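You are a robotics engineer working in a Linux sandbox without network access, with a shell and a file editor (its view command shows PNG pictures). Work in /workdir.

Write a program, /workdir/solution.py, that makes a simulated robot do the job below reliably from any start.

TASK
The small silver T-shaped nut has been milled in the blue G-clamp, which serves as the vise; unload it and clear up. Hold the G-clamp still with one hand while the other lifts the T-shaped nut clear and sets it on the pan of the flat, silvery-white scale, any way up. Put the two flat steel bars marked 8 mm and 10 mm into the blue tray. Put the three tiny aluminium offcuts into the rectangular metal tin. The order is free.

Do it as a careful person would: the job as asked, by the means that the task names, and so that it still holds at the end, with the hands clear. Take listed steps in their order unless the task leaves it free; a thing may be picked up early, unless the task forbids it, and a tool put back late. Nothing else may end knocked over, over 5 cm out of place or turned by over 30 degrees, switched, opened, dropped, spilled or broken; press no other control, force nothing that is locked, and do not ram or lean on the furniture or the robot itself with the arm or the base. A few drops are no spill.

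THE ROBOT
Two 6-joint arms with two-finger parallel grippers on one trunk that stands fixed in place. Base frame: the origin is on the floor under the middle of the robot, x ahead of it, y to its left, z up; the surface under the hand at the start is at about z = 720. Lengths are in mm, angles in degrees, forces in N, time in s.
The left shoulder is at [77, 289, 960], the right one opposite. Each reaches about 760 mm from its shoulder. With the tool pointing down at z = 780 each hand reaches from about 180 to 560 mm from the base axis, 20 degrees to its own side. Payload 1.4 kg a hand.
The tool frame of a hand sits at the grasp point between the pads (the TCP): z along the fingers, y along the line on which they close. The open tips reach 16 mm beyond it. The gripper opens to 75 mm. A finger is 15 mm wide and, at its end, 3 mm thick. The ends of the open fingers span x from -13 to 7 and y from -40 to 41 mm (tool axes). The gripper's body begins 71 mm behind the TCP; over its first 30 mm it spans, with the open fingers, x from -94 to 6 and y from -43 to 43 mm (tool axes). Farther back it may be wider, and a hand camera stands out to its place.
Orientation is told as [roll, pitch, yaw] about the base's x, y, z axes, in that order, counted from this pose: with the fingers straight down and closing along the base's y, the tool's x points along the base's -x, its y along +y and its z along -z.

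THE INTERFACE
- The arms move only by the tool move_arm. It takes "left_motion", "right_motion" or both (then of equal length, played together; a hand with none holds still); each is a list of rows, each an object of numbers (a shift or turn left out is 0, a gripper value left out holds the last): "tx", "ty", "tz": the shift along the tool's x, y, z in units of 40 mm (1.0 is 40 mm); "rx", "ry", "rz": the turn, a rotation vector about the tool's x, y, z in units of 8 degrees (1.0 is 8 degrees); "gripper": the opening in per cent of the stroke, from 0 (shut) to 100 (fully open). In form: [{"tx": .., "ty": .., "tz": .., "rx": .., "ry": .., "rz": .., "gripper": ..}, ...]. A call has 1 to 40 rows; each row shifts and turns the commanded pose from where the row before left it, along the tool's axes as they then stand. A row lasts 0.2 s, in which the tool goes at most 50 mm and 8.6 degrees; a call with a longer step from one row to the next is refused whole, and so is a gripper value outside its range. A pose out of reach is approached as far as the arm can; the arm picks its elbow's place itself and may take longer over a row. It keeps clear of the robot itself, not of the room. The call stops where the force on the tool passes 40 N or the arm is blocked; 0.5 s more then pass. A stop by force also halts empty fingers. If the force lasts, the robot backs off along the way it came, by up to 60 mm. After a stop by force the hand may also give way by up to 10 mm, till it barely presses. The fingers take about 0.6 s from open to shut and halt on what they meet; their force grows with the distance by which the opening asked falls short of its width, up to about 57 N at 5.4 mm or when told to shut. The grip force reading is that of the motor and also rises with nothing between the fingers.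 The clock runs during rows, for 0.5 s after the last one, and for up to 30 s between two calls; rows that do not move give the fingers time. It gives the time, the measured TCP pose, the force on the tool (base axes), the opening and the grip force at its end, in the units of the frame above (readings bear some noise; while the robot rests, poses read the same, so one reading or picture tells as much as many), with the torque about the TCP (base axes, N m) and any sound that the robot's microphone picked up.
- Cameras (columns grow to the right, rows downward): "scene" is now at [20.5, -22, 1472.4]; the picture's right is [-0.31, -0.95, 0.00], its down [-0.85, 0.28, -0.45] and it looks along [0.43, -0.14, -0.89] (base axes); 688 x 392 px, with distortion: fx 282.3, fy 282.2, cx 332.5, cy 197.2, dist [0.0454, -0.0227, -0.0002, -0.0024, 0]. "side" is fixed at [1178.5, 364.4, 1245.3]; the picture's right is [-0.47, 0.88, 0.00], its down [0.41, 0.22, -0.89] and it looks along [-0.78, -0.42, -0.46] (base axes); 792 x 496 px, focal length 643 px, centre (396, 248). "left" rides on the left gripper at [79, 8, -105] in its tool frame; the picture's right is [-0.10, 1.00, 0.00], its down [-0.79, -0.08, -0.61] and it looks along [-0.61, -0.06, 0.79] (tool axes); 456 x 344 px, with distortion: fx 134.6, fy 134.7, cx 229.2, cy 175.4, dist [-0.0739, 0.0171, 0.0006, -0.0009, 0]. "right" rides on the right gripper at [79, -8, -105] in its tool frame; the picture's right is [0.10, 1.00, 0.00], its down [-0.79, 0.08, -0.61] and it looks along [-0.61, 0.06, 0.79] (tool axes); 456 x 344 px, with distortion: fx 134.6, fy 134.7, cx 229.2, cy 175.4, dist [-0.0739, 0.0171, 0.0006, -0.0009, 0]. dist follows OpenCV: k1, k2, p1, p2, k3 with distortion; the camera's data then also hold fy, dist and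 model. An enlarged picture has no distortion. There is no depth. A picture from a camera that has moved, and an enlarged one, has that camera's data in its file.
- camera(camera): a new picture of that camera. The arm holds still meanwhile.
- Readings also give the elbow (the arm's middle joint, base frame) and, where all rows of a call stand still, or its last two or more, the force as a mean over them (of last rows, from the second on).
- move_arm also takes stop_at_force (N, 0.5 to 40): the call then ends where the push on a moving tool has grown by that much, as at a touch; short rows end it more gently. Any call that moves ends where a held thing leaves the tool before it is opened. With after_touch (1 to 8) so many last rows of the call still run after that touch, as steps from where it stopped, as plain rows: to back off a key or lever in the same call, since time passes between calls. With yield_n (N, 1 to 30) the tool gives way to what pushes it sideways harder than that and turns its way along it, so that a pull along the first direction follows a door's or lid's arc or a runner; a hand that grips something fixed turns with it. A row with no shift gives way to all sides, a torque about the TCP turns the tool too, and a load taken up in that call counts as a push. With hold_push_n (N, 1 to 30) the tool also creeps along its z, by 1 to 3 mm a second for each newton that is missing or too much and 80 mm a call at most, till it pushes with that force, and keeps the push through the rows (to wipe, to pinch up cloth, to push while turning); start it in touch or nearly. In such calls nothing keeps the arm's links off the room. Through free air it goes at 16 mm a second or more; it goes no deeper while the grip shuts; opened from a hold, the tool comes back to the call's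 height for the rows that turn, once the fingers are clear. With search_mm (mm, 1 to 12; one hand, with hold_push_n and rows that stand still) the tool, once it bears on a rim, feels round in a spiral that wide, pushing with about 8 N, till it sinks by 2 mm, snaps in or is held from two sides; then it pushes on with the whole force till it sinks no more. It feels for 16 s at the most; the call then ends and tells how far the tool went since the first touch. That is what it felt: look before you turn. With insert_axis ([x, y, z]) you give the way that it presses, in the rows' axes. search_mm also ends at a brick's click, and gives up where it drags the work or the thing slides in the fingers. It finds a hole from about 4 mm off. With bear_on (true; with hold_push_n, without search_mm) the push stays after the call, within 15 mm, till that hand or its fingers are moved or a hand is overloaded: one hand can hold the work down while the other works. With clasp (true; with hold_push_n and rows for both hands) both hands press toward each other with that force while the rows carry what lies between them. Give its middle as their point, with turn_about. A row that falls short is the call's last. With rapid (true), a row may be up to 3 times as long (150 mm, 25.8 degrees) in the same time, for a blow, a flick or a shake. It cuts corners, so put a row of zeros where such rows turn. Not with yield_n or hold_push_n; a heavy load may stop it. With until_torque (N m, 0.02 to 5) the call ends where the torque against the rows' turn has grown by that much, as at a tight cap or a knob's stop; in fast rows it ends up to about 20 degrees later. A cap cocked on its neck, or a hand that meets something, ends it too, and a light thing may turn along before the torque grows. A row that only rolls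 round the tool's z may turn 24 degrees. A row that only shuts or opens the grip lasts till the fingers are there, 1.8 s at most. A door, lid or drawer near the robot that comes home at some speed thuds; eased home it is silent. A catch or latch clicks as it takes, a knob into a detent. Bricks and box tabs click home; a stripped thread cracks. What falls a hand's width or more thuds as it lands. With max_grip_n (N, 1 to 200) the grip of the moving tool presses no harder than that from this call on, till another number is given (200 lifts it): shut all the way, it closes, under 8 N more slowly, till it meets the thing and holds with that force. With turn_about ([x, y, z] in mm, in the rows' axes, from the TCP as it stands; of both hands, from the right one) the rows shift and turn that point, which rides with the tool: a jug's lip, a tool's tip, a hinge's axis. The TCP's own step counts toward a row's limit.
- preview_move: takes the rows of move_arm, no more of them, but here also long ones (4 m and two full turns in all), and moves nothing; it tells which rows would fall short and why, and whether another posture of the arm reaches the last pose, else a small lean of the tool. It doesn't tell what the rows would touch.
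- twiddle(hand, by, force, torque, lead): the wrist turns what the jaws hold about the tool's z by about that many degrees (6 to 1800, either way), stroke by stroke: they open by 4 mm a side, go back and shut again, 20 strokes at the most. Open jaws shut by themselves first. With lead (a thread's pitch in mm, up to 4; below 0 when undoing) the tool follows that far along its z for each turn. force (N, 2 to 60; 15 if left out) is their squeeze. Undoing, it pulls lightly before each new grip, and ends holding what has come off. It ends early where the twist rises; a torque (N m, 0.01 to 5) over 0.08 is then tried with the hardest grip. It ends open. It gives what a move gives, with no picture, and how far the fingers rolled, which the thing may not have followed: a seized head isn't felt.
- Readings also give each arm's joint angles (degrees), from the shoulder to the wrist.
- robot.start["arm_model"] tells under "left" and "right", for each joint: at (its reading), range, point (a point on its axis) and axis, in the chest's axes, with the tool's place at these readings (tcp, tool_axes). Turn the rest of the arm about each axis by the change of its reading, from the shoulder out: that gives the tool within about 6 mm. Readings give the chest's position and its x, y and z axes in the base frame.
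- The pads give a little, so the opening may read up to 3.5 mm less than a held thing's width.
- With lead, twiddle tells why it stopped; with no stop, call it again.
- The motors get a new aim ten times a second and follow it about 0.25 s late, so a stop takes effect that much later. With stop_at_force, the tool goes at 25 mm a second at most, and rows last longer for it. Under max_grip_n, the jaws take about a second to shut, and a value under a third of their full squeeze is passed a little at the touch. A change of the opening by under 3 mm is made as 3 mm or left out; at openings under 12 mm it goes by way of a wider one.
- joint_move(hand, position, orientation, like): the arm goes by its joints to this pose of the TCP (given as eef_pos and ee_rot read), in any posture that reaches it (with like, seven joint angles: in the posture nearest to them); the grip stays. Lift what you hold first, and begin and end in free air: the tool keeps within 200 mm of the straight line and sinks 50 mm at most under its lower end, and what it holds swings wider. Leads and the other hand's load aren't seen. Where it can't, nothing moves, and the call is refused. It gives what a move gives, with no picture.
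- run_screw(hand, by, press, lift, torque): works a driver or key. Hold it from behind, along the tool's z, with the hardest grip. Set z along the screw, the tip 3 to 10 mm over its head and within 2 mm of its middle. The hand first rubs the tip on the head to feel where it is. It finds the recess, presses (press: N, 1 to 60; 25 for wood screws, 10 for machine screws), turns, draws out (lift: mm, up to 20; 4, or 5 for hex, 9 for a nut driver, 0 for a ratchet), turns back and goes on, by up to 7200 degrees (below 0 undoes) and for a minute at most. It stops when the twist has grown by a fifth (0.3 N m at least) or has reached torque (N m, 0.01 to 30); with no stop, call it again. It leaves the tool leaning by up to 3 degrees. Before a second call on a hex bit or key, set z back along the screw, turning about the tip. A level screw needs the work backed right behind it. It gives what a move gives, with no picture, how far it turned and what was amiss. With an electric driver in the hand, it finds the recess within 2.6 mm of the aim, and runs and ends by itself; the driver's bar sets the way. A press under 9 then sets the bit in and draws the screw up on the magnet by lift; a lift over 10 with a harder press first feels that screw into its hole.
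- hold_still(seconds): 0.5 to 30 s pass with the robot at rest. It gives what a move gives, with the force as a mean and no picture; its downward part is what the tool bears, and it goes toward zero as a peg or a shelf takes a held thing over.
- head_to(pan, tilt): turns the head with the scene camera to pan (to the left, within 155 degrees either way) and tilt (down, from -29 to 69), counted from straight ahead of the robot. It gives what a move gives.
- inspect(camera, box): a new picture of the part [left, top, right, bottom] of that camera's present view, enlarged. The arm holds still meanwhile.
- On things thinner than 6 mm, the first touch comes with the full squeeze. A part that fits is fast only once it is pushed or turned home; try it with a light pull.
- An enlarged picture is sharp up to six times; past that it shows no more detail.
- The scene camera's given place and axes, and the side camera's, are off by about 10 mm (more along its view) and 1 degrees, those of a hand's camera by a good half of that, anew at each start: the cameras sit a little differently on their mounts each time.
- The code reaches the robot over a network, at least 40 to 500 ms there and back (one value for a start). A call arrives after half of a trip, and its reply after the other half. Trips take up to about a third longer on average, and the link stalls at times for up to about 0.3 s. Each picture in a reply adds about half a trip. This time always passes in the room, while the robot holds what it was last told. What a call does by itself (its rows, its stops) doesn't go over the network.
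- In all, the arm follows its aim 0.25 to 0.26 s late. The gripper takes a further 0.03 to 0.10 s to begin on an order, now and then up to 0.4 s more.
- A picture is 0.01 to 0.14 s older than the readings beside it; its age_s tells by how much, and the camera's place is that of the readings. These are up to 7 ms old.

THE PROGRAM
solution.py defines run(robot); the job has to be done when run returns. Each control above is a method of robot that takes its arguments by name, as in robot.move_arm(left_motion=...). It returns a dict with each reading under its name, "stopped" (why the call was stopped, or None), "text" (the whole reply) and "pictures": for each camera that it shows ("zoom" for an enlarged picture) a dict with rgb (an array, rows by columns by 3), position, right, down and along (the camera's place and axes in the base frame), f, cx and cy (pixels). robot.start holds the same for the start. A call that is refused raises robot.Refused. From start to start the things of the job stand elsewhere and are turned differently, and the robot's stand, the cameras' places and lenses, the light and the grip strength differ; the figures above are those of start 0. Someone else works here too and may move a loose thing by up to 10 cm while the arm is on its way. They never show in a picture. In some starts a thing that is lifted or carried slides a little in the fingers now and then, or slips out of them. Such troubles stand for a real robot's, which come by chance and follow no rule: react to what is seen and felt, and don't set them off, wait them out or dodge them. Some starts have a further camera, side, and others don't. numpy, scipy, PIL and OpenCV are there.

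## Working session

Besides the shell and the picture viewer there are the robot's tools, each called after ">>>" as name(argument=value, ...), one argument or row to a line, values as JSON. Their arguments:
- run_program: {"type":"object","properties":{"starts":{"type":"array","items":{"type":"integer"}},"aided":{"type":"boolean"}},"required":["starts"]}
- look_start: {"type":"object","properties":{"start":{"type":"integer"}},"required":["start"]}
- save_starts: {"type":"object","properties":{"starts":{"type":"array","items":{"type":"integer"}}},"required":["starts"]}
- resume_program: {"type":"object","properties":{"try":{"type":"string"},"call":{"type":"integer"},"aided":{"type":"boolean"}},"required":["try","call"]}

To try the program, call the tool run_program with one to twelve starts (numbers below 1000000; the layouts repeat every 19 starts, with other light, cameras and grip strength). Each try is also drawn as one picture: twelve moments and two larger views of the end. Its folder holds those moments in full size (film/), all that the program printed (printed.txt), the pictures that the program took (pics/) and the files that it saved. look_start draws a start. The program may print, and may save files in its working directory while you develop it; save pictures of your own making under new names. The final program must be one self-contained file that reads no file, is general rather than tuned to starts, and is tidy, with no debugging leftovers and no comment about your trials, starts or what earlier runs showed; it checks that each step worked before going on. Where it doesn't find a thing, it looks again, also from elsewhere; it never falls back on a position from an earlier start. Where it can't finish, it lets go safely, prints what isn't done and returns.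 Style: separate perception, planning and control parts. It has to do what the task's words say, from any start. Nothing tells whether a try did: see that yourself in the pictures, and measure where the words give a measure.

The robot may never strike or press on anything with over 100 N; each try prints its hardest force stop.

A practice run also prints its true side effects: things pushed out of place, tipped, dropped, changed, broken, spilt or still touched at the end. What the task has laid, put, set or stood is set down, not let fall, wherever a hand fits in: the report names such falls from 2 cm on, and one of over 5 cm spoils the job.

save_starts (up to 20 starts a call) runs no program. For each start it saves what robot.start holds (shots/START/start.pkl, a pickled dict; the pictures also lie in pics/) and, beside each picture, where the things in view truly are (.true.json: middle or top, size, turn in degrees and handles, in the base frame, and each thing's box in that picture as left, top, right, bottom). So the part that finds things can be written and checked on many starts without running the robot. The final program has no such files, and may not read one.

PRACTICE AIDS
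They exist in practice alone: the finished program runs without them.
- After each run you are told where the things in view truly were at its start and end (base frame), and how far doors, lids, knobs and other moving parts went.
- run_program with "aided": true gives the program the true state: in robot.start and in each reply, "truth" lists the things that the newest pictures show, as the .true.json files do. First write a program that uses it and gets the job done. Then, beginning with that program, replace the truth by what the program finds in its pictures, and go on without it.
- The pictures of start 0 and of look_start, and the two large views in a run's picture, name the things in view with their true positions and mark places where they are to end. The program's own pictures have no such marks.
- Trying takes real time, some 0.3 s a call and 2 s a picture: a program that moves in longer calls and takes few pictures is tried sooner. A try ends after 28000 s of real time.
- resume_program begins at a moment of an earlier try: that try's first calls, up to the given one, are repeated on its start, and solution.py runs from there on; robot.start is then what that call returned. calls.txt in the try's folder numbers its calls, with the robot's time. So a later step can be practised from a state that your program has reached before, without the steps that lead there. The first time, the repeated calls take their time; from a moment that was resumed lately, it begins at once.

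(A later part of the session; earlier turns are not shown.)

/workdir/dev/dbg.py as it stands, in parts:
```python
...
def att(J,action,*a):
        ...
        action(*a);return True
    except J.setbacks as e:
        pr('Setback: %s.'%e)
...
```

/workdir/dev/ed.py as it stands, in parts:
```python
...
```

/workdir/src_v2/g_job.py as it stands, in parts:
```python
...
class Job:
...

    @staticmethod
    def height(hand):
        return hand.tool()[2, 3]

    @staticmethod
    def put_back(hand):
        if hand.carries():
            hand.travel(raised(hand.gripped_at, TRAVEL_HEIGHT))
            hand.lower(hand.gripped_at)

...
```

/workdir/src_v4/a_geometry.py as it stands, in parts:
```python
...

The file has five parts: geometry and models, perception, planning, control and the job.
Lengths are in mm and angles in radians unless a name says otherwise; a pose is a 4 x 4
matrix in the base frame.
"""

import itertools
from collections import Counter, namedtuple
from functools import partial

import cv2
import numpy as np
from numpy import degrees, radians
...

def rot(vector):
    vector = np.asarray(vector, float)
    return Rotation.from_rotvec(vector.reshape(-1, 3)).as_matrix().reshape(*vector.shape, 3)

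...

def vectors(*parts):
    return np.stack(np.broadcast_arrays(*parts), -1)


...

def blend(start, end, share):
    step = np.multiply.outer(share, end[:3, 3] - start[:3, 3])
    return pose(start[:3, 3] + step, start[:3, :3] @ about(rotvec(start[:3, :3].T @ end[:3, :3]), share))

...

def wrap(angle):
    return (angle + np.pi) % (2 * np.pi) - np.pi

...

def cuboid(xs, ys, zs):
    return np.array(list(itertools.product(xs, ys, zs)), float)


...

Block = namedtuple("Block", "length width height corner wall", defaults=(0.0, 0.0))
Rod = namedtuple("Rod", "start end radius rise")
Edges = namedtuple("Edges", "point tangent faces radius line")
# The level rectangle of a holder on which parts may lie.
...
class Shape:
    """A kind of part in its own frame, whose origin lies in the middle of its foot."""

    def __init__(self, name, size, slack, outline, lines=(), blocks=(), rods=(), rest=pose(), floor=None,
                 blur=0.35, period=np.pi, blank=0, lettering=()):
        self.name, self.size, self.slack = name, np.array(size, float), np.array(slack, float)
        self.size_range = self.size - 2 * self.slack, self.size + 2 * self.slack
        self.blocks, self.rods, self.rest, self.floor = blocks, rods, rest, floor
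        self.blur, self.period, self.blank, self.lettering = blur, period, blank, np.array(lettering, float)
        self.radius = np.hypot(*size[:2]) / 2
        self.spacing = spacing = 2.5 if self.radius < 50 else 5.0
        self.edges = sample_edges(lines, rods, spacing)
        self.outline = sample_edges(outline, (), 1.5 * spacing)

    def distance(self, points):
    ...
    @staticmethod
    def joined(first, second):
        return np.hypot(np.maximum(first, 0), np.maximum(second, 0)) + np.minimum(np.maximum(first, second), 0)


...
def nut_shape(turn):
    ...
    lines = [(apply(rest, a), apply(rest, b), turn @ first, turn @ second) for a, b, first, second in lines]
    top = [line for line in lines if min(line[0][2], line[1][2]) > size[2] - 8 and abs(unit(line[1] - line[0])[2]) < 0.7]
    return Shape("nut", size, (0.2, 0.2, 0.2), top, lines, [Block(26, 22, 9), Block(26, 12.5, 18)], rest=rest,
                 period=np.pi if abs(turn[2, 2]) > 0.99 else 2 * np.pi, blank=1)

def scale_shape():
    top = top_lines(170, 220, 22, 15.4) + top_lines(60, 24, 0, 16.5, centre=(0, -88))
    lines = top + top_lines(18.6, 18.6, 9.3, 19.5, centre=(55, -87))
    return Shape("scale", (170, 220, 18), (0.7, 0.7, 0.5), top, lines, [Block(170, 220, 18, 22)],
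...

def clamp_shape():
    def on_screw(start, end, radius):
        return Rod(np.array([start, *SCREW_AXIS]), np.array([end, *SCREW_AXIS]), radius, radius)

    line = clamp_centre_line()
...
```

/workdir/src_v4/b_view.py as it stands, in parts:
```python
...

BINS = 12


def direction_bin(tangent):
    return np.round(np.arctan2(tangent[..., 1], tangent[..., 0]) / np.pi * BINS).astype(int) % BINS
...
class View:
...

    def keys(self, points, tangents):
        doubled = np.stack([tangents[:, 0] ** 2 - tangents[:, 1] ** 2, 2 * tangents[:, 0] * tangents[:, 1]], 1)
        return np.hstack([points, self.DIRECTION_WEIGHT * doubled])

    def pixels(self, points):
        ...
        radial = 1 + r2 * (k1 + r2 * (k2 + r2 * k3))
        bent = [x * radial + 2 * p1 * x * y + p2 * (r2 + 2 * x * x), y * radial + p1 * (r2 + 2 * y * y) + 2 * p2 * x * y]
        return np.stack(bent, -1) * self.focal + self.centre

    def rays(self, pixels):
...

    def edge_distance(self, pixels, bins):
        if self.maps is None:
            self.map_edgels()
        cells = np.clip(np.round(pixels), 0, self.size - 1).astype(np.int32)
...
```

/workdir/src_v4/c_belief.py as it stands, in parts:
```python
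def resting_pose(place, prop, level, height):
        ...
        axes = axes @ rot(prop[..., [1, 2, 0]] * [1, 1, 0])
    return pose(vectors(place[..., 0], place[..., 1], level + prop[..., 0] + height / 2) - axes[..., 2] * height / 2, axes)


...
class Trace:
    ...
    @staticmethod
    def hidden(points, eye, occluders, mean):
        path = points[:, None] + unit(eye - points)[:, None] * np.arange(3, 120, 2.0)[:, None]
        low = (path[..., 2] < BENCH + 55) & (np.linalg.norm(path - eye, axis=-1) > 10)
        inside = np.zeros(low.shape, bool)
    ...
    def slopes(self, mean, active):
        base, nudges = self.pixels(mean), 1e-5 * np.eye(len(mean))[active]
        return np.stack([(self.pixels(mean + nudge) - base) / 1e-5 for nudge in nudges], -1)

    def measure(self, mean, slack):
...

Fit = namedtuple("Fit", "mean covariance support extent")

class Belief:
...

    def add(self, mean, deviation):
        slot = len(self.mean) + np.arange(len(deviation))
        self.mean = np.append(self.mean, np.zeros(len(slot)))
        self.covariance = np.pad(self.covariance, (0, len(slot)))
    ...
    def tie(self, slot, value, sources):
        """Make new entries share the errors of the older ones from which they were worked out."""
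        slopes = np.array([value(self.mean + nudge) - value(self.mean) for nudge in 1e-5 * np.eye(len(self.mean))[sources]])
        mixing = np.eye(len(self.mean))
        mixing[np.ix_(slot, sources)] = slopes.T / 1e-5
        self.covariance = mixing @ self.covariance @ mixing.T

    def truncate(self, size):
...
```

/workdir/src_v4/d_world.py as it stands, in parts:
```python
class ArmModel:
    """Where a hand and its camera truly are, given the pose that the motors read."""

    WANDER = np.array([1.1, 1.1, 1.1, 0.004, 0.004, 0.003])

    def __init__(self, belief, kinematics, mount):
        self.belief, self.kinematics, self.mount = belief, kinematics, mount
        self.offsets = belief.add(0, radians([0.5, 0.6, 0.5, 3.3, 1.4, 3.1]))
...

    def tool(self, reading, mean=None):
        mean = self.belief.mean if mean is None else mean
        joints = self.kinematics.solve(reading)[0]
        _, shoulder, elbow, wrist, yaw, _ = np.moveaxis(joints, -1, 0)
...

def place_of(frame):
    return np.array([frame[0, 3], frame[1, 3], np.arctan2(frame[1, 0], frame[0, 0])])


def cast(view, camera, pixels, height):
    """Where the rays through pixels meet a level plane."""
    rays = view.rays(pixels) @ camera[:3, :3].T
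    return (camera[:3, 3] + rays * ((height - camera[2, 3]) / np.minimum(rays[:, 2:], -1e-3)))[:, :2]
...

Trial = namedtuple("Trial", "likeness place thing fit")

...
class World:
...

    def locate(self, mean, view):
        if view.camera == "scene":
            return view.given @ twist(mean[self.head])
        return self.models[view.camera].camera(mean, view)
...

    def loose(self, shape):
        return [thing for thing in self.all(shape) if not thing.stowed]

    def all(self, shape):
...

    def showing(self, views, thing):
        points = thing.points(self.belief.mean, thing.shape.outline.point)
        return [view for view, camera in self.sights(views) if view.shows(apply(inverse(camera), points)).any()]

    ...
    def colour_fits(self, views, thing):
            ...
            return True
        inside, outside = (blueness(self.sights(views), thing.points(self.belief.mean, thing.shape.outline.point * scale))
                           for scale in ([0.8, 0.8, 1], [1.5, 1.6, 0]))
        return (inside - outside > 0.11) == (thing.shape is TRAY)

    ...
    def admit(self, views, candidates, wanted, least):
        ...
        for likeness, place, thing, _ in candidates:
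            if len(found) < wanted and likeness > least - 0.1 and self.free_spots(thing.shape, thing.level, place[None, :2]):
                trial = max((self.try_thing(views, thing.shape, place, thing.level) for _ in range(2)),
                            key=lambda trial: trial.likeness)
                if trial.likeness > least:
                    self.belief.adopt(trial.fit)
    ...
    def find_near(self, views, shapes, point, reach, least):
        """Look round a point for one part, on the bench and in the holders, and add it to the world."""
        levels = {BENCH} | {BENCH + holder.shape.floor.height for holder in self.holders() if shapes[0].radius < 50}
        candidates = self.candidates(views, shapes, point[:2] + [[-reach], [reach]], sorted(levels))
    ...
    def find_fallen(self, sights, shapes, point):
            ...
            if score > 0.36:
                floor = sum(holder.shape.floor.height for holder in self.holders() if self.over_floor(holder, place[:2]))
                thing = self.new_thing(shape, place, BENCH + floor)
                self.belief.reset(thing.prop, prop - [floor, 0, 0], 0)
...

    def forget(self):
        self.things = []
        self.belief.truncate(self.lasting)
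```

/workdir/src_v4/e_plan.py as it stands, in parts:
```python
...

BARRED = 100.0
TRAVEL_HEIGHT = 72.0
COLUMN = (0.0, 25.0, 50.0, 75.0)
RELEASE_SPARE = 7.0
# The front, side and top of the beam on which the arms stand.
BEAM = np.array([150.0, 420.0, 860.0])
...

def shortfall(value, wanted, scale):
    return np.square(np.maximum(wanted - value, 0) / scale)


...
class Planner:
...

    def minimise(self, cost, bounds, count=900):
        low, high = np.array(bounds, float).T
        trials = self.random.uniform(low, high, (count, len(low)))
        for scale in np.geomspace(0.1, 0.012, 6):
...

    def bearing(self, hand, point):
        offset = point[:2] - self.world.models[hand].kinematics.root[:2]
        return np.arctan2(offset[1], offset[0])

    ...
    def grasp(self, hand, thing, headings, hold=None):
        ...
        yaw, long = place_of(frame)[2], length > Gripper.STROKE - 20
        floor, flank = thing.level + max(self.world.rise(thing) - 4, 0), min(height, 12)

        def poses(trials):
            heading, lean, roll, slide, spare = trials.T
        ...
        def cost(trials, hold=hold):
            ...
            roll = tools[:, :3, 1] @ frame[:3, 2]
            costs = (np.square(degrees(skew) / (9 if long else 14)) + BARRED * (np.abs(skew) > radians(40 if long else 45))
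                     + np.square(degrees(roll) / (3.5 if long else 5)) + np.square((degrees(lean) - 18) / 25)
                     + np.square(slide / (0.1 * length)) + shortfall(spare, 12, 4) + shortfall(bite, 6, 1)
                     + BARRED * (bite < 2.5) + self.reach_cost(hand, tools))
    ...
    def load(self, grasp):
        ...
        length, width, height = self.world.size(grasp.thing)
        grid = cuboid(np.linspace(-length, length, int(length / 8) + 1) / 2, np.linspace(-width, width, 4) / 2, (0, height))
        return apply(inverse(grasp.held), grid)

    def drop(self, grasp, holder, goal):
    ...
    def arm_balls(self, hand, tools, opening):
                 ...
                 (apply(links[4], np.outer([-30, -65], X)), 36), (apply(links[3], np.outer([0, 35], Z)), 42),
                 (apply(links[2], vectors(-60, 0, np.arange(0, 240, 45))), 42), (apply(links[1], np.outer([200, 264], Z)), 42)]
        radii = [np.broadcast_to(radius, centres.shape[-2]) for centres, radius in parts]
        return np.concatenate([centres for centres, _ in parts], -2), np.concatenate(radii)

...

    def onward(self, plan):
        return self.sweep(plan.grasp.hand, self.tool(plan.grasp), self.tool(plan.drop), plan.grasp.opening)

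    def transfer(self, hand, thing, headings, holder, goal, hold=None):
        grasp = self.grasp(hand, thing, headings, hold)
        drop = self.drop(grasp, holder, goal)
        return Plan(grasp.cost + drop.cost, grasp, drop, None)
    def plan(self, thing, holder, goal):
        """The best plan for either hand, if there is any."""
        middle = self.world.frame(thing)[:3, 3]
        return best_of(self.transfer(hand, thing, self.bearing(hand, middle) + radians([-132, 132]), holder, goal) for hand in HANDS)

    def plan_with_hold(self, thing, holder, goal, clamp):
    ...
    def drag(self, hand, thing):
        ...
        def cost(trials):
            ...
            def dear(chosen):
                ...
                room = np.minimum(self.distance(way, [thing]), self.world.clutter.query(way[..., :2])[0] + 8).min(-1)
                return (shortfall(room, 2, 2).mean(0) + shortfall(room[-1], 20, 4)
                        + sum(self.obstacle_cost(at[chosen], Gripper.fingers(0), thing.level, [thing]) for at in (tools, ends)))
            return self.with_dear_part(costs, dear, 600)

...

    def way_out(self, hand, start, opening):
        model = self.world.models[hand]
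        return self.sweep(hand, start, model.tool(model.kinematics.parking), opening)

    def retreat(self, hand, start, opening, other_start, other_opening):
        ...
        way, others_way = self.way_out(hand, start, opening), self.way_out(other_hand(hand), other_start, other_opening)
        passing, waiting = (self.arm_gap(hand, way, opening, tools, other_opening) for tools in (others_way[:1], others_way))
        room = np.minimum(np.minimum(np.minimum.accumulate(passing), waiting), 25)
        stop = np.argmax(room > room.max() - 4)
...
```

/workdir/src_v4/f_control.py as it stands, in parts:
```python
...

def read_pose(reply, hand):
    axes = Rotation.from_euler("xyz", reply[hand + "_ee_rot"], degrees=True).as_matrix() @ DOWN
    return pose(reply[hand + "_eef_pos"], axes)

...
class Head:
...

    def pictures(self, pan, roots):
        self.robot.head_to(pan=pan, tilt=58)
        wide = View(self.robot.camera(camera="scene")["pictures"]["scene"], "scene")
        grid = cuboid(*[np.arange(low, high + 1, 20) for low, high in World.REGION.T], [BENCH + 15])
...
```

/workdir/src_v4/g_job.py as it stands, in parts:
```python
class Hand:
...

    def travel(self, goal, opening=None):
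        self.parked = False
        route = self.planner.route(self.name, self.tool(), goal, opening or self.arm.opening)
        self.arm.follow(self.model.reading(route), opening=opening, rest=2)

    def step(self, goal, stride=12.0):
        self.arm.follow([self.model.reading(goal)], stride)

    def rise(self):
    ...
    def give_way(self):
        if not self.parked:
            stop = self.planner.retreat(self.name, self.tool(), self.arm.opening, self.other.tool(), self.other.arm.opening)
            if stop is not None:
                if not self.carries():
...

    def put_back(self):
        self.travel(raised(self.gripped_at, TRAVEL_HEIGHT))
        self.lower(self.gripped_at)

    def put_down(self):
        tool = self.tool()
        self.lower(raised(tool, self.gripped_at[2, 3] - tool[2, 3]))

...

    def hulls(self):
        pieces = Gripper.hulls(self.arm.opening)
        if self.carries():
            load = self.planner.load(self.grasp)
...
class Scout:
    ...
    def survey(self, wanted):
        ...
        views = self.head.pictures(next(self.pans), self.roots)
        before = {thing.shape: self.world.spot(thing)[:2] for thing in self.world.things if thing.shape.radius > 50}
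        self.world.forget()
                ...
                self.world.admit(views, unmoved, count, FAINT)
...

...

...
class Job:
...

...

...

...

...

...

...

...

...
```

```bash
cd /workdir; cat > /tmp/tidy1.py <<'E'
import sys; sys.path.insert(0,'dev')
from ed import sub
A,B,C,D,P,F,G=['src/'+n+'.py' for n in 'a_geometry b_view c_belief d_world e_plan f_control g_job'.split()]
sub(A,'''The file has five parts: geometry and models, perception, planning, control and the job.
Lengths are in mm and angles in radians unless a name says otherwise; a pose is a 4 x 4
matrix in the base frame.
''','''The file has five parts:

  Geometry and models  poses, the arms' kinematics and the shapes of the hand and the parts
  Perception           finds the parts by their edges and learns the errors of cameras and arms
  Planning             chooses grasps, places to set down, viewpoints and routes
  Control              turns poses into the robot's calls
  The job              looks, takes, carries, sets down and checks, and recovers from setbacks

Lengths are in mm and angles in radians unless a name says otherwise; a pose is a 4 x 4
matrix in the base frame.
''')
sub(A,'''def rot(vector):
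''','''def rot(vector):
    """The matrix of a rotation vector, or of each of many."""
''')
sub(A,'''def vectors(*parts):
''','''def vectors(*parts):
    """Vectors from their components, each of which is a number or an array."""
''')
sub(A,'''def blend(start, end, share):
''','''def blend(start, end, share):
    """The pose at a share of the straight way from one pose to another."""
''')
sub(A,'''def wrap(angle):
''','''def place_of(frame):
    """The x, y and yaw of a pose."""
    return np.array([frame[0, 3], frame[1, 3], np.arctan2(frame[1, 0], frame[0, 0])])


def wrap(angle):
''')
sub(D,'''def place_of(frame):
    return np.array([frame[0, 3], frame[1, 3], np.arctan2(frame[1, 0], frame[0, 0])])


''','')
sub(A,'''def cuboid(xs, ys, zs):
''','''def cuboid(xs, ys, zs):
    """All points that have one of these xs, ys and zs."""
''')
sub(A,'''Block = namedtuple("Block", "length width height corner wall", defaults=(0.0, 0.0))
Rod = namedtuple("Rod", "start end radius rise")
Edges =''','''# A solid block, or with a wall an open box; corner is the radius of its upright edges.
Block = namedtuple("Block", "length width height corner wall", defaults=(0.0, 0.0))
# A lying rod of oval section: radius is half its width, and rise half its height.
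Rod = namedtuple("Rod", "start end radius rise")
# Points along a part's edges, each with its direction, its faces' normals, its rod's radii and its line's number.
Edges =''')
sub(A,'''    """A kind of part in its own frame, whose origin lies in the middle of its foot."""
''','''    """A kind of part in its own frame, whose origin lies in the middle of its foot.

    Its sizes may differ from the nominal ones by about slack. The outline serves to find it, the lines
    and rods to align it with pictures, and the blocks and rods to keep clear of it. Its edges are rounded
    by about blur, it looks the same after a turn by period, and its top is plain for blank from the rim.
    """
''')
sub(A,'''        self.spacing = spacing = 2.5 if self.radius < 50 else 5.0
        self.edges = sample_edges(lines, rods, spacing)
        self.outline = sample_edges(outline, (), 1.5 * spacing)
''','''        self.large = self.radius > 50
        self.spacing = 5.0 if self.large else 2.5
        self.edges = sample_edges(lines, rods, self.spacing)
        self.outline = sample_edges(outline, (), 1.5 * self.spacing)
''')
sub(A,'''    def joined(first, second):
''','''    def joined(first, second):
        """The signed distance from a body, given those from its bounds in two square directions."""
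''')
sub(A,'''    top = [line for line in lines if min(line[0][2], line[1][2]) > size[2] - 8 and abs(unit(line[1] - line[0])[2]) < 0.7]
''','''    top = [(a, b, *faces) for a, b, *faces in lines if min(a[2], b[2]) > size[2] - 8 and abs(unit(b - a)[2]) < 0.7]
''')
sub(A,'''def scale_shape():
''','''def scale_shape():
    """The scale with its display and its button, which lie outside its pan."""
''')
sub(A,'''def clamp_shape():
''','''def clamp_shape():
    """The clamp on its side: its frame with a raised rib, and its screw with the tommy bar."""

''')
sub(B,'''BINS = 12


def direction_bin''','''# Edges are sorted into this many directions.
BINS = 12
# The step by which slopes are worked out.
NUDGE = 1e-5


def direction_bin''')
sub(B,'''        bent = [x * radial + 2 * p1 * x * y + p2 * (r2 + 2 * x * x), y * radial + p1 * (r2 + 2 * y * y) + 2 * p2 * x * y]
        return np.stack(bent, -1) * self.focal + self.centre
''','''        bent_x = x * radial + 2 * p1 * x * y + p2 * (r2 + 2 * x * x)
        bent_y = y * radial + 2 * p2 * x * y + p1 * (r2 + 2 * y * y)
        return vectors(bent_x, bent_y) * self.focal + self.centre
''')
sub(B,'''    def keys(self, points, tangents):
''','''    def keys(self, points, tangents):
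        """Coordinates in which edgels are near each other only if they also run the same way."""
''')
sub(B,'''    def edge_distance(self, pixels, bins):
''','''    def edge_distance(self, pixels, bins):
        """How far each pixel is from the nearest edgel that runs in its direction bin."""
''')
sub(C,'''    return pose(vectors(place[..., 0], place[..., 1], level + prop[..., 0] + height / 2) - axes[..., 2] * height / 2, axes)
''','''    middle = vectors(place[..., 0], place[..., 1], level + prop[..., 0] + height / 2)
    return pose(middle - axes[..., 2] * height / 2, axes)
''')
sub(C,'''        slopes = np.array([value(self.mean + nudge) - value(self.mean) for nudge in 1e-5 * np.eye(len(self.mean))[sources]])
        mixing = np.eye(len(self.mean))
        mixing[np.ix_(slot, sources)] = slopes.T / 1e-5
''','''        mixing = np.eye(len(self.mean))
        changes = [value(self.mean + nudge) - value(self.mean) for nudge in NUDGE * mixing[sources]]
        mixing[np.ix_(slot, sources)] = np.transpose(changes) / NUDGE
''')
sub(C,'''        base, nudges = self.pixels(mean), 1e-5 * np.eye(len(mean))[active]
        return np.stack([(self.pixels(mean + nudge) - base) / 1e-5 for nudge in nudges], -1)
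''','''        """How the edge points move in the picture with each active entry of the belief."""
        base, nudges = self.pixels(mean), NUDGE * np.eye(len(mean))[active]
        return np.stack([(self.pixels(mean + nudge) - base) / NUDGE for nudge in nudges], -1)
''')
sub(C,'''    def hidden(points, eye, occluders, mean):
''','''    def hidden(points, eye, occluders, mean):
        """Which points have a part between them and the eye."""
''')
sub(C,'''Fit = namedtuple(''','''# A corrected belief with, for each part, the share of its edges that was found and how much of them was in view.
Fit = namedtuple(''')
sub(C,'''    def add(self, mean, deviation):
''','''    def add(self, mean, deviation):
        """Append independent entries and return their slot: the indices at which they stand."""
''')
sub(D,'''    """Where a hand and its camera truly are, given the pose that the motors read."""
''','''    """Where a hand and its camera truly are, given the pose that the motors read.

    The errors are the joints' offsets and their sag, the pose of the arm's stand and of the camera on its
    mount, and a small remainder that wanders as the arm moves.
    """
''')
sub(D,'''    def tool(self, reading, mean=None):
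''','''    def tool(self, reading, mean=None):
        """The true pose of the hand at a reading."""
''')
sub(D,'''Trial = namedtuple(''','''# A part supposed at a place, how like that part the pictures look, and the belief that would follow from it.
Trial = namedtuple(''')
sub(D,'''    def locate(self, mean, view):
''','''    def locate(self, mean, view):
        """The true pose of the camera that took a view."""
''')
sub(D,'''    def loose(self, shape):
''','''    def loose(self, shape):
        """The parts of a kind that have not been put away."""
''')
sub(D,'''    def showing(self, views, thing):
''','''    def showing(self, views, thing):
        """Those views that show some of a part."""
''')
sub(D,'''        inside, outside = (blueness(self.sights(views), thing.points(self.belief.mean, thing.shape.outline.point * scale))
                           for scale in ([0.8, 0.8, 1], [1.5, 1.6, 0]))
''','''        rings = [thing.shape.outline.point * scale for scale in ([0.8, 0.8, 1], [1.5, 1.6, 0])]
        inside, outside = (blueness(self.sights(views), thing.points(self.belief.mean, ring)) for ring in rings)
''')
sub(D,'''            if len(found) < wanted and likeness > least - 0.1 and self.free_spots(thing.shape, thing.level, place[None, :2]):
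                trial = max((self.try_thing(views, thing.shape, place, thing.level) for _ in range(2)),
                            key=lambda trial: trial.likeness)
''','''            shape, level = thing.shape, thing.level
            if len(found) < wanted and likeness > least - 0.1 and self.free_spots(shape, level, place[None, :2]):
                trials = [self.try_thing(views, shape, place, level) for _ in range(2)]
                trial = max(trials, key=lambda trial: trial.likeness)
''')
sub(D,'''for holder in self.holders() if shapes[0].radius < 50}''','''for holder in self.holders() if not shapes[0].large}''')
sub(D,'''                floor = sum(holder.shape.floor.height for holder in self.holders() if self.over_floor(holder, place[:2]))
''','''                under = [holder for holder in self.holders() if self.over_floor(holder, place[:2])]
                floor = sum(holder.shape.floor.height for holder in under)
''')
sub(D,'''    def forget(self):
''','''    def forget(self):
        """Drop all parts, but keep what has been learnt of the cameras and arms."""
''')
sub(P,'''BARRED = 100.0
TRAVEL_HEIGHT = 72.0
COLUMN = (0.0, 25.0, 50.0, 75.0)
RELEASE_SPARE = 7.0
''','''# The cost from which a choice is ruled out.
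BARRED = 100.0
# How high above the bench the fingertips travel, and the heights at which a straight lift is checked.
TRAVEL_HEIGHT = 72.0
COLUMN = (0.0, 25.0, 50.0, 75.0)
# How far each finger draws back to let a part go.
RELEASE_SPARE = 7.0
''')
sub(P,'''def shortfall(value, wanted, scale):
''','''def shortfall(value, wanted, scale):
    """A cost that grows as a value falls below what is wanted."""
''')
sub(P,'''    def minimise(self, cost, bounds, count=900):
''','''    def minimise(self, cost, bounds, count=900):
        """The best set of numbers within bounds, as a list of one, and its cost."""
''')
sub(P,'''    def bearing(self, hand, point):
''','''    def bearing(self, hand, point):
        """The direction of a point from a hand's shoulder."""
''')
sub(P,'''            costs = (np.square(degrees(skew) / (9 if long else 14)) + BARRED * (np.abs(skew) > radians(40 if long else 45))
                     + np.square(degrees(roll) / (3.5 if long else 5)) + np.square((degrees(lean) - 18) / 25)
''','''            costs = (np.square(degrees(skew) / skew_scale) + BARRED * (np.abs(degrees(skew)) > skew_limit)
                     + np.square(degrees(roll) / roll_scale) + np.square((degrees(lean) - 18) / 25)
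''')
sub(P,'''        floor, flank = thing.level + max(self.world.rise(thing) - 4, 0), min(height, 12)
''','''        floor, flank = thing.level + max(self.world.rise(thing) - 4, 0), min(height, 12)
        skew_scale, skew_limit, roll_scale = (9, 40, 3.5) if long else (14, 45, 5)
''')
sub(P,'''        grid = cuboid(np.linspace(-length, length, int(length / 8) + 1) / 2, np.linspace(-width, width, 4) / 2, (0, height))
        return apply(inverse(grasp.held), grid)
''','''        along, across = np.linspace(-length, length, int(length / 8) + 1) / 2, np.linspace(-width, width, 4) / 2
        return apply(inverse(grasp.held), cuboid(along, across, (0, height)))
''')
sub(P,'''                 (apply(links[2], vectors(-60, 0, np.arange(0, 240, 45))), 42), (apply(links[1], np.outer([200, 264], Z)), 42)]
''','''                 (apply(links[2], vectors(-60, 0, np.arange(0, 240, 45))), 42),
                 (apply(links[1], np.outer([200, 264], Z)), 42)]
''')
sub(P,'''    def onward(self, plan):
''','''    def onward(self, plan):
        """Poses along the way from a plan's grasp to its drop."""
''')
sub(P,'''    def transfer(self, hand, thing, headings, holder, goal, hold=None):
''','''    def transfer(self, hand, thing, headings, holder, goal, hold=None):
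        """The best grasp within a range of headings, and the best drop that goes with it."""
''')
sub(P,'''        middle = self.world.frame(thing)[:3, 3]
        return best_of(self.transfer(hand, thing, self.bearing(hand, middle) + radians([-132, 132]), holder, goal) for hand in HANDS)
''','''        headings = {hand: self.bearing(hand, self.world.spot(thing)) + radians([-132, 132]) for hand in HANDS}
        return best_of(self.transfer(hand, thing, headings[hand], holder, goal) for hand in HANDS)
''')
sub(P,'''                return (shortfall(room, 2, 2).mean(0) + shortfall(room[-1], 20, 4)
                        + sum(self.obstacle_cost(at[chosen], Gripper.fingers(0), thing.level, [thing]) for at in (tools, ends)))
''','''                at_start, at_end = (self.obstacle_cost(at[chosen], Gripper.fingers(0), thing.level, [thing])
                                    for at in (tools, ends))
                return shortfall(room, 2, 2).mean(0) + shortfall(room[-1], 20, 4) + at_start + at_end
''')
sub(P,'''    def way_out(self, hand, start, opening):
''','''    def way_out(self, hand, start, opening):
        """Poses along the way from a pose to where the hand parks."""
''')
sub(P,'''        passing, waiting = (self.arm_gap(hand, way, opening, tools, other_opening) for tools in (others_way[:1], others_way))
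''','''        passing = self.arm_gap(hand, way, opening, others_way[:1], other_opening)
        waiting = self.arm_gap(hand, way, opening, others_way, other_opening)
''')
sub(F,'''def read_pose(reply, hand):
''','''def read_pose(reply, hand):
    """The pose of a hand as the motors read it."""
''')
sub(F,'''    def pictures(self, pan, roots):
''','''    def pictures(self, pan, roots):
        """Turn the head and take overlapping pictures of all that lies within reach of the shoulders."""
''')
sub(G,'''            stop = self.planner.retreat(self.name, self.tool(), self.arm.opening, self.other.tool(), self.other.arm.opening)
''','''            other = self.other
            stop = self.planner.retreat(self.name, self.tool(), self.arm.opening, other.tool(), other.arm.opening)
''')
sub(G,'''for thing in self.world.things if thing.shape.radius > 50}''','''for thing in self.world.things if thing.shape.large}''')
sub(G,'''            self.leads[shape.name] = [np.append(trial.place[:2], BENCH) for trial in candidates if trial.likeness > FAINT
                                      and self.world.free_spots(shape, BENCH, trial.place[None, :2])]
''','''            spots = [trial.place[:2] for trial in candidates if trial.likeness > FAINT]
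            self.leads[shape.name] = [np.append(spot, BENCH) for spot in spots
                                      if self.world.free_spots(shape, BENCH, spot[None])]
''')
sub(G,'''for thing in self.world.things if thing.shape.radius > 50]''','''for thing in self.world.things if thing.shape.large]''')
sub(G,'''                for point, turn, lean in (((first + second) / 2, 0, 0.1), (first, -0.9, 0.3), (np.mean(large, 0), 0.5, 0.7)):
''','''                looks = ((first + second) / 2, 0, 0.1), (first, -0.9, 0.3), (np.mean(large, 0), 0.5, 0.7)
                for point, turn, lean in looks:
''')
sub(G,'''        small, sights = shapes[0].radius < 50, []''','''        small, sights = not shapes[0].large, []''')
sub(G,'''        self.world.things.remove(holder)
        self.restock(goal)
        holder = self.scout.look_for(hand, [holder.shape], self.world.frame(holder)[:3, 3], 130, LIKELY, Scout.ANGLES[::-1])
''','''        """Look for a holder round its last place, with the hand that carries a part for it."""
        self.world.things.remove(holder)
        self.restock(goal)
        holder = self.scout.look_for(hand, [holder.shape], self.world.spot(holder), 130, LIKELY, Scout.ANGLES[::-1])
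''')
E
python3 /tmp/tidy1.py; awk 'length>120{print FILENAME": "FNR": "$0}' src/*.py
```

```text
(no output)
```

```bash
cd /workdir; cat > /tmp/tidy2.py <<'E'
import sys; sys.path.insert(0,'dev')
from ed import sub
G='src/g_job.py'
sub(G,'''        self.setbacks = (Trouble, robot.Refused, ValueError, IndexError)
''','')
sub(G,'''    def attempt(self, action, *arguments):
        try:
            action(*arguments)
            return True
        except self.setbacks as trouble:
''','''    @staticmethod
    def attempt(action, *arguments):
        """Tell whether an action went through. No failure may end the program with a part in the air."""
        try:
            action(*arguments)
            return True
        except Exception as trouble:
''')
sub(G,'''    ROUNDS = 14
''','''    # How often the job is taken up again, and after how many failures one kind of part is given up.
    ROUNDS, PATIENCE = 14, 7
''')
sub(G,'''            if not any(self.lacking(goal) and self.failures[goal] < 7 for goal in GOALS):
                break
        for goal in GOALS:
            name, holder = goal.shapes[0].name, goal.holder.name
            print(f"NOT DONE: {self.lacking(goal)} x {name} to the {holder}." if self.lacking(goal)
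                  else f"Done: {goal.count} x {name} to the {holder}.")
''','''            if not any(map(self.pending, GOALS)):
                break
        self.report()

    def report(self):
        for goal in GOALS:
            name, holder = goal.shapes[0].name, goal.holder.name
            print(f"NOT DONE: {self.lacking(goal)} x {name} to the {holder}." if self.lacking(goal)
                  else f"Done: {goal.count} x {name} to the {holder}.")
        for hand in self.hands.values():
            if not hand.parked:
                print(f"NOT DONE: the {hand.name} hand could not be brought clear.")
''')
sub(G,'''    def make_safe(self):
''','''    def pending(self, goal):
        return self.lacking(goal) > 0 and self.failures[goal] < self.PATIENCE

    def make_safe(self):
''')
sub(G,'''    def work(self):
''','''    def work(self):
        """One round: survey the bench and put away what is left. A try counts as failed until it has worked."""
''')
sub(G,'''            while self.lacking(goal) and self.failures[goal] < 7:
''','''            while self.pending(goal):
''')
sub(G,'''    def put_one_away(self, goal):
''','''    def put_one_away(self, goal):
        """Take one part to its holder, and tell whether a part and a way were found."""
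''')
sub(G,'''    def carry_out(self, plan, goal):
''','''    def carry_out(self, plan, goal):
        """Take, carry and set down a part. A hold on the clamp lasts throughout, unless it bars the way."""
''')
sub(G,'''    def set_down(self, hand, drop):
''','''    def set_down(self, hand, drop):
        """Come over the holder, see that it is still there, and lower the part onto its floor."""
''')
sub(G,'''    def travel(self, goal, opening=None):
''','''    def travel(self, goal, opening=None):
        """Go to a pose over the top of everything on the bench, setting the opening on the way."""
''')
sub(G,'''    def step(self, goal, stride=12.0):
''','''    def step(self, goal, stride=12.0):
        """Go straight to a pose, by so many millimetres a row."""
''')
sub(G,'''    def put_back(self):
''','''    def put_back(self):
        """Set the carried part down where it was taken."""
''')
sub(G,'''    def put_down(self):
''','''    def put_down(self):
        """Set the carried part down right below the hand."""
''')
sub(G,'''    def hulls(self):
''','''    def hulls(self):
        """Convex pieces that cover the hand and its load, as far as they may hide the bench."""
''')
sub(G,'''    def measure_fingertips(self, hand):
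''','''    def measure_fingertips(self, hand):
        """Find out how a hand's camera sits on its mount, unless that is known."""
''')
sub(G,'''    def visit(self, hand, point, angle):
''','''    def visit(self, hand, point, angle):
        """Go and look at a place, and correct the world with the pictures."""
''')
sub('dev/dbg.py','except J.setbacks as e','except Exception as e')
E
python3 /tmp/tidy2.py; cat src/*.py > solution.py; awk 'length>120' solution.py; python3 - <<'E'
import ast,re
src=open('/workdir/solution.py').read();tree=ast.parse(src)
names=[n.name for n in ast.walk(tree) if isinstance(n,(ast.FunctionDef,ast.ClassDef))]
names+=[t.id for n in tree.body if isinstance(n,ast.Assign) for t in ast.walk(n.targets[0]) if isinstance(t,ast.Name)]
print([n for n in set(names) if len(re.findall(r'\b'+n+r'\b',src))<2])
for f in ast.walk(tree):
    if isinstance(f,ast.FunctionDef):
        st={n.id for n in ast.walk(f) if isinstance(n,ast.Name) and isinstance(n.ctx,ast.Store)}|{a.arg for a in f.args.args}
        ld={n.id for n in ast.walk(f) if isinstance(n,ast.Name) and isinstance(n.ctx,ast.Load)}
        if st-ld-{'_','self'}: print(f.name,st-ld-{'_','self'})
E
python3 -c "import solution"; wc -l solution.py
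```

```text
[]
2182 solution.py
```

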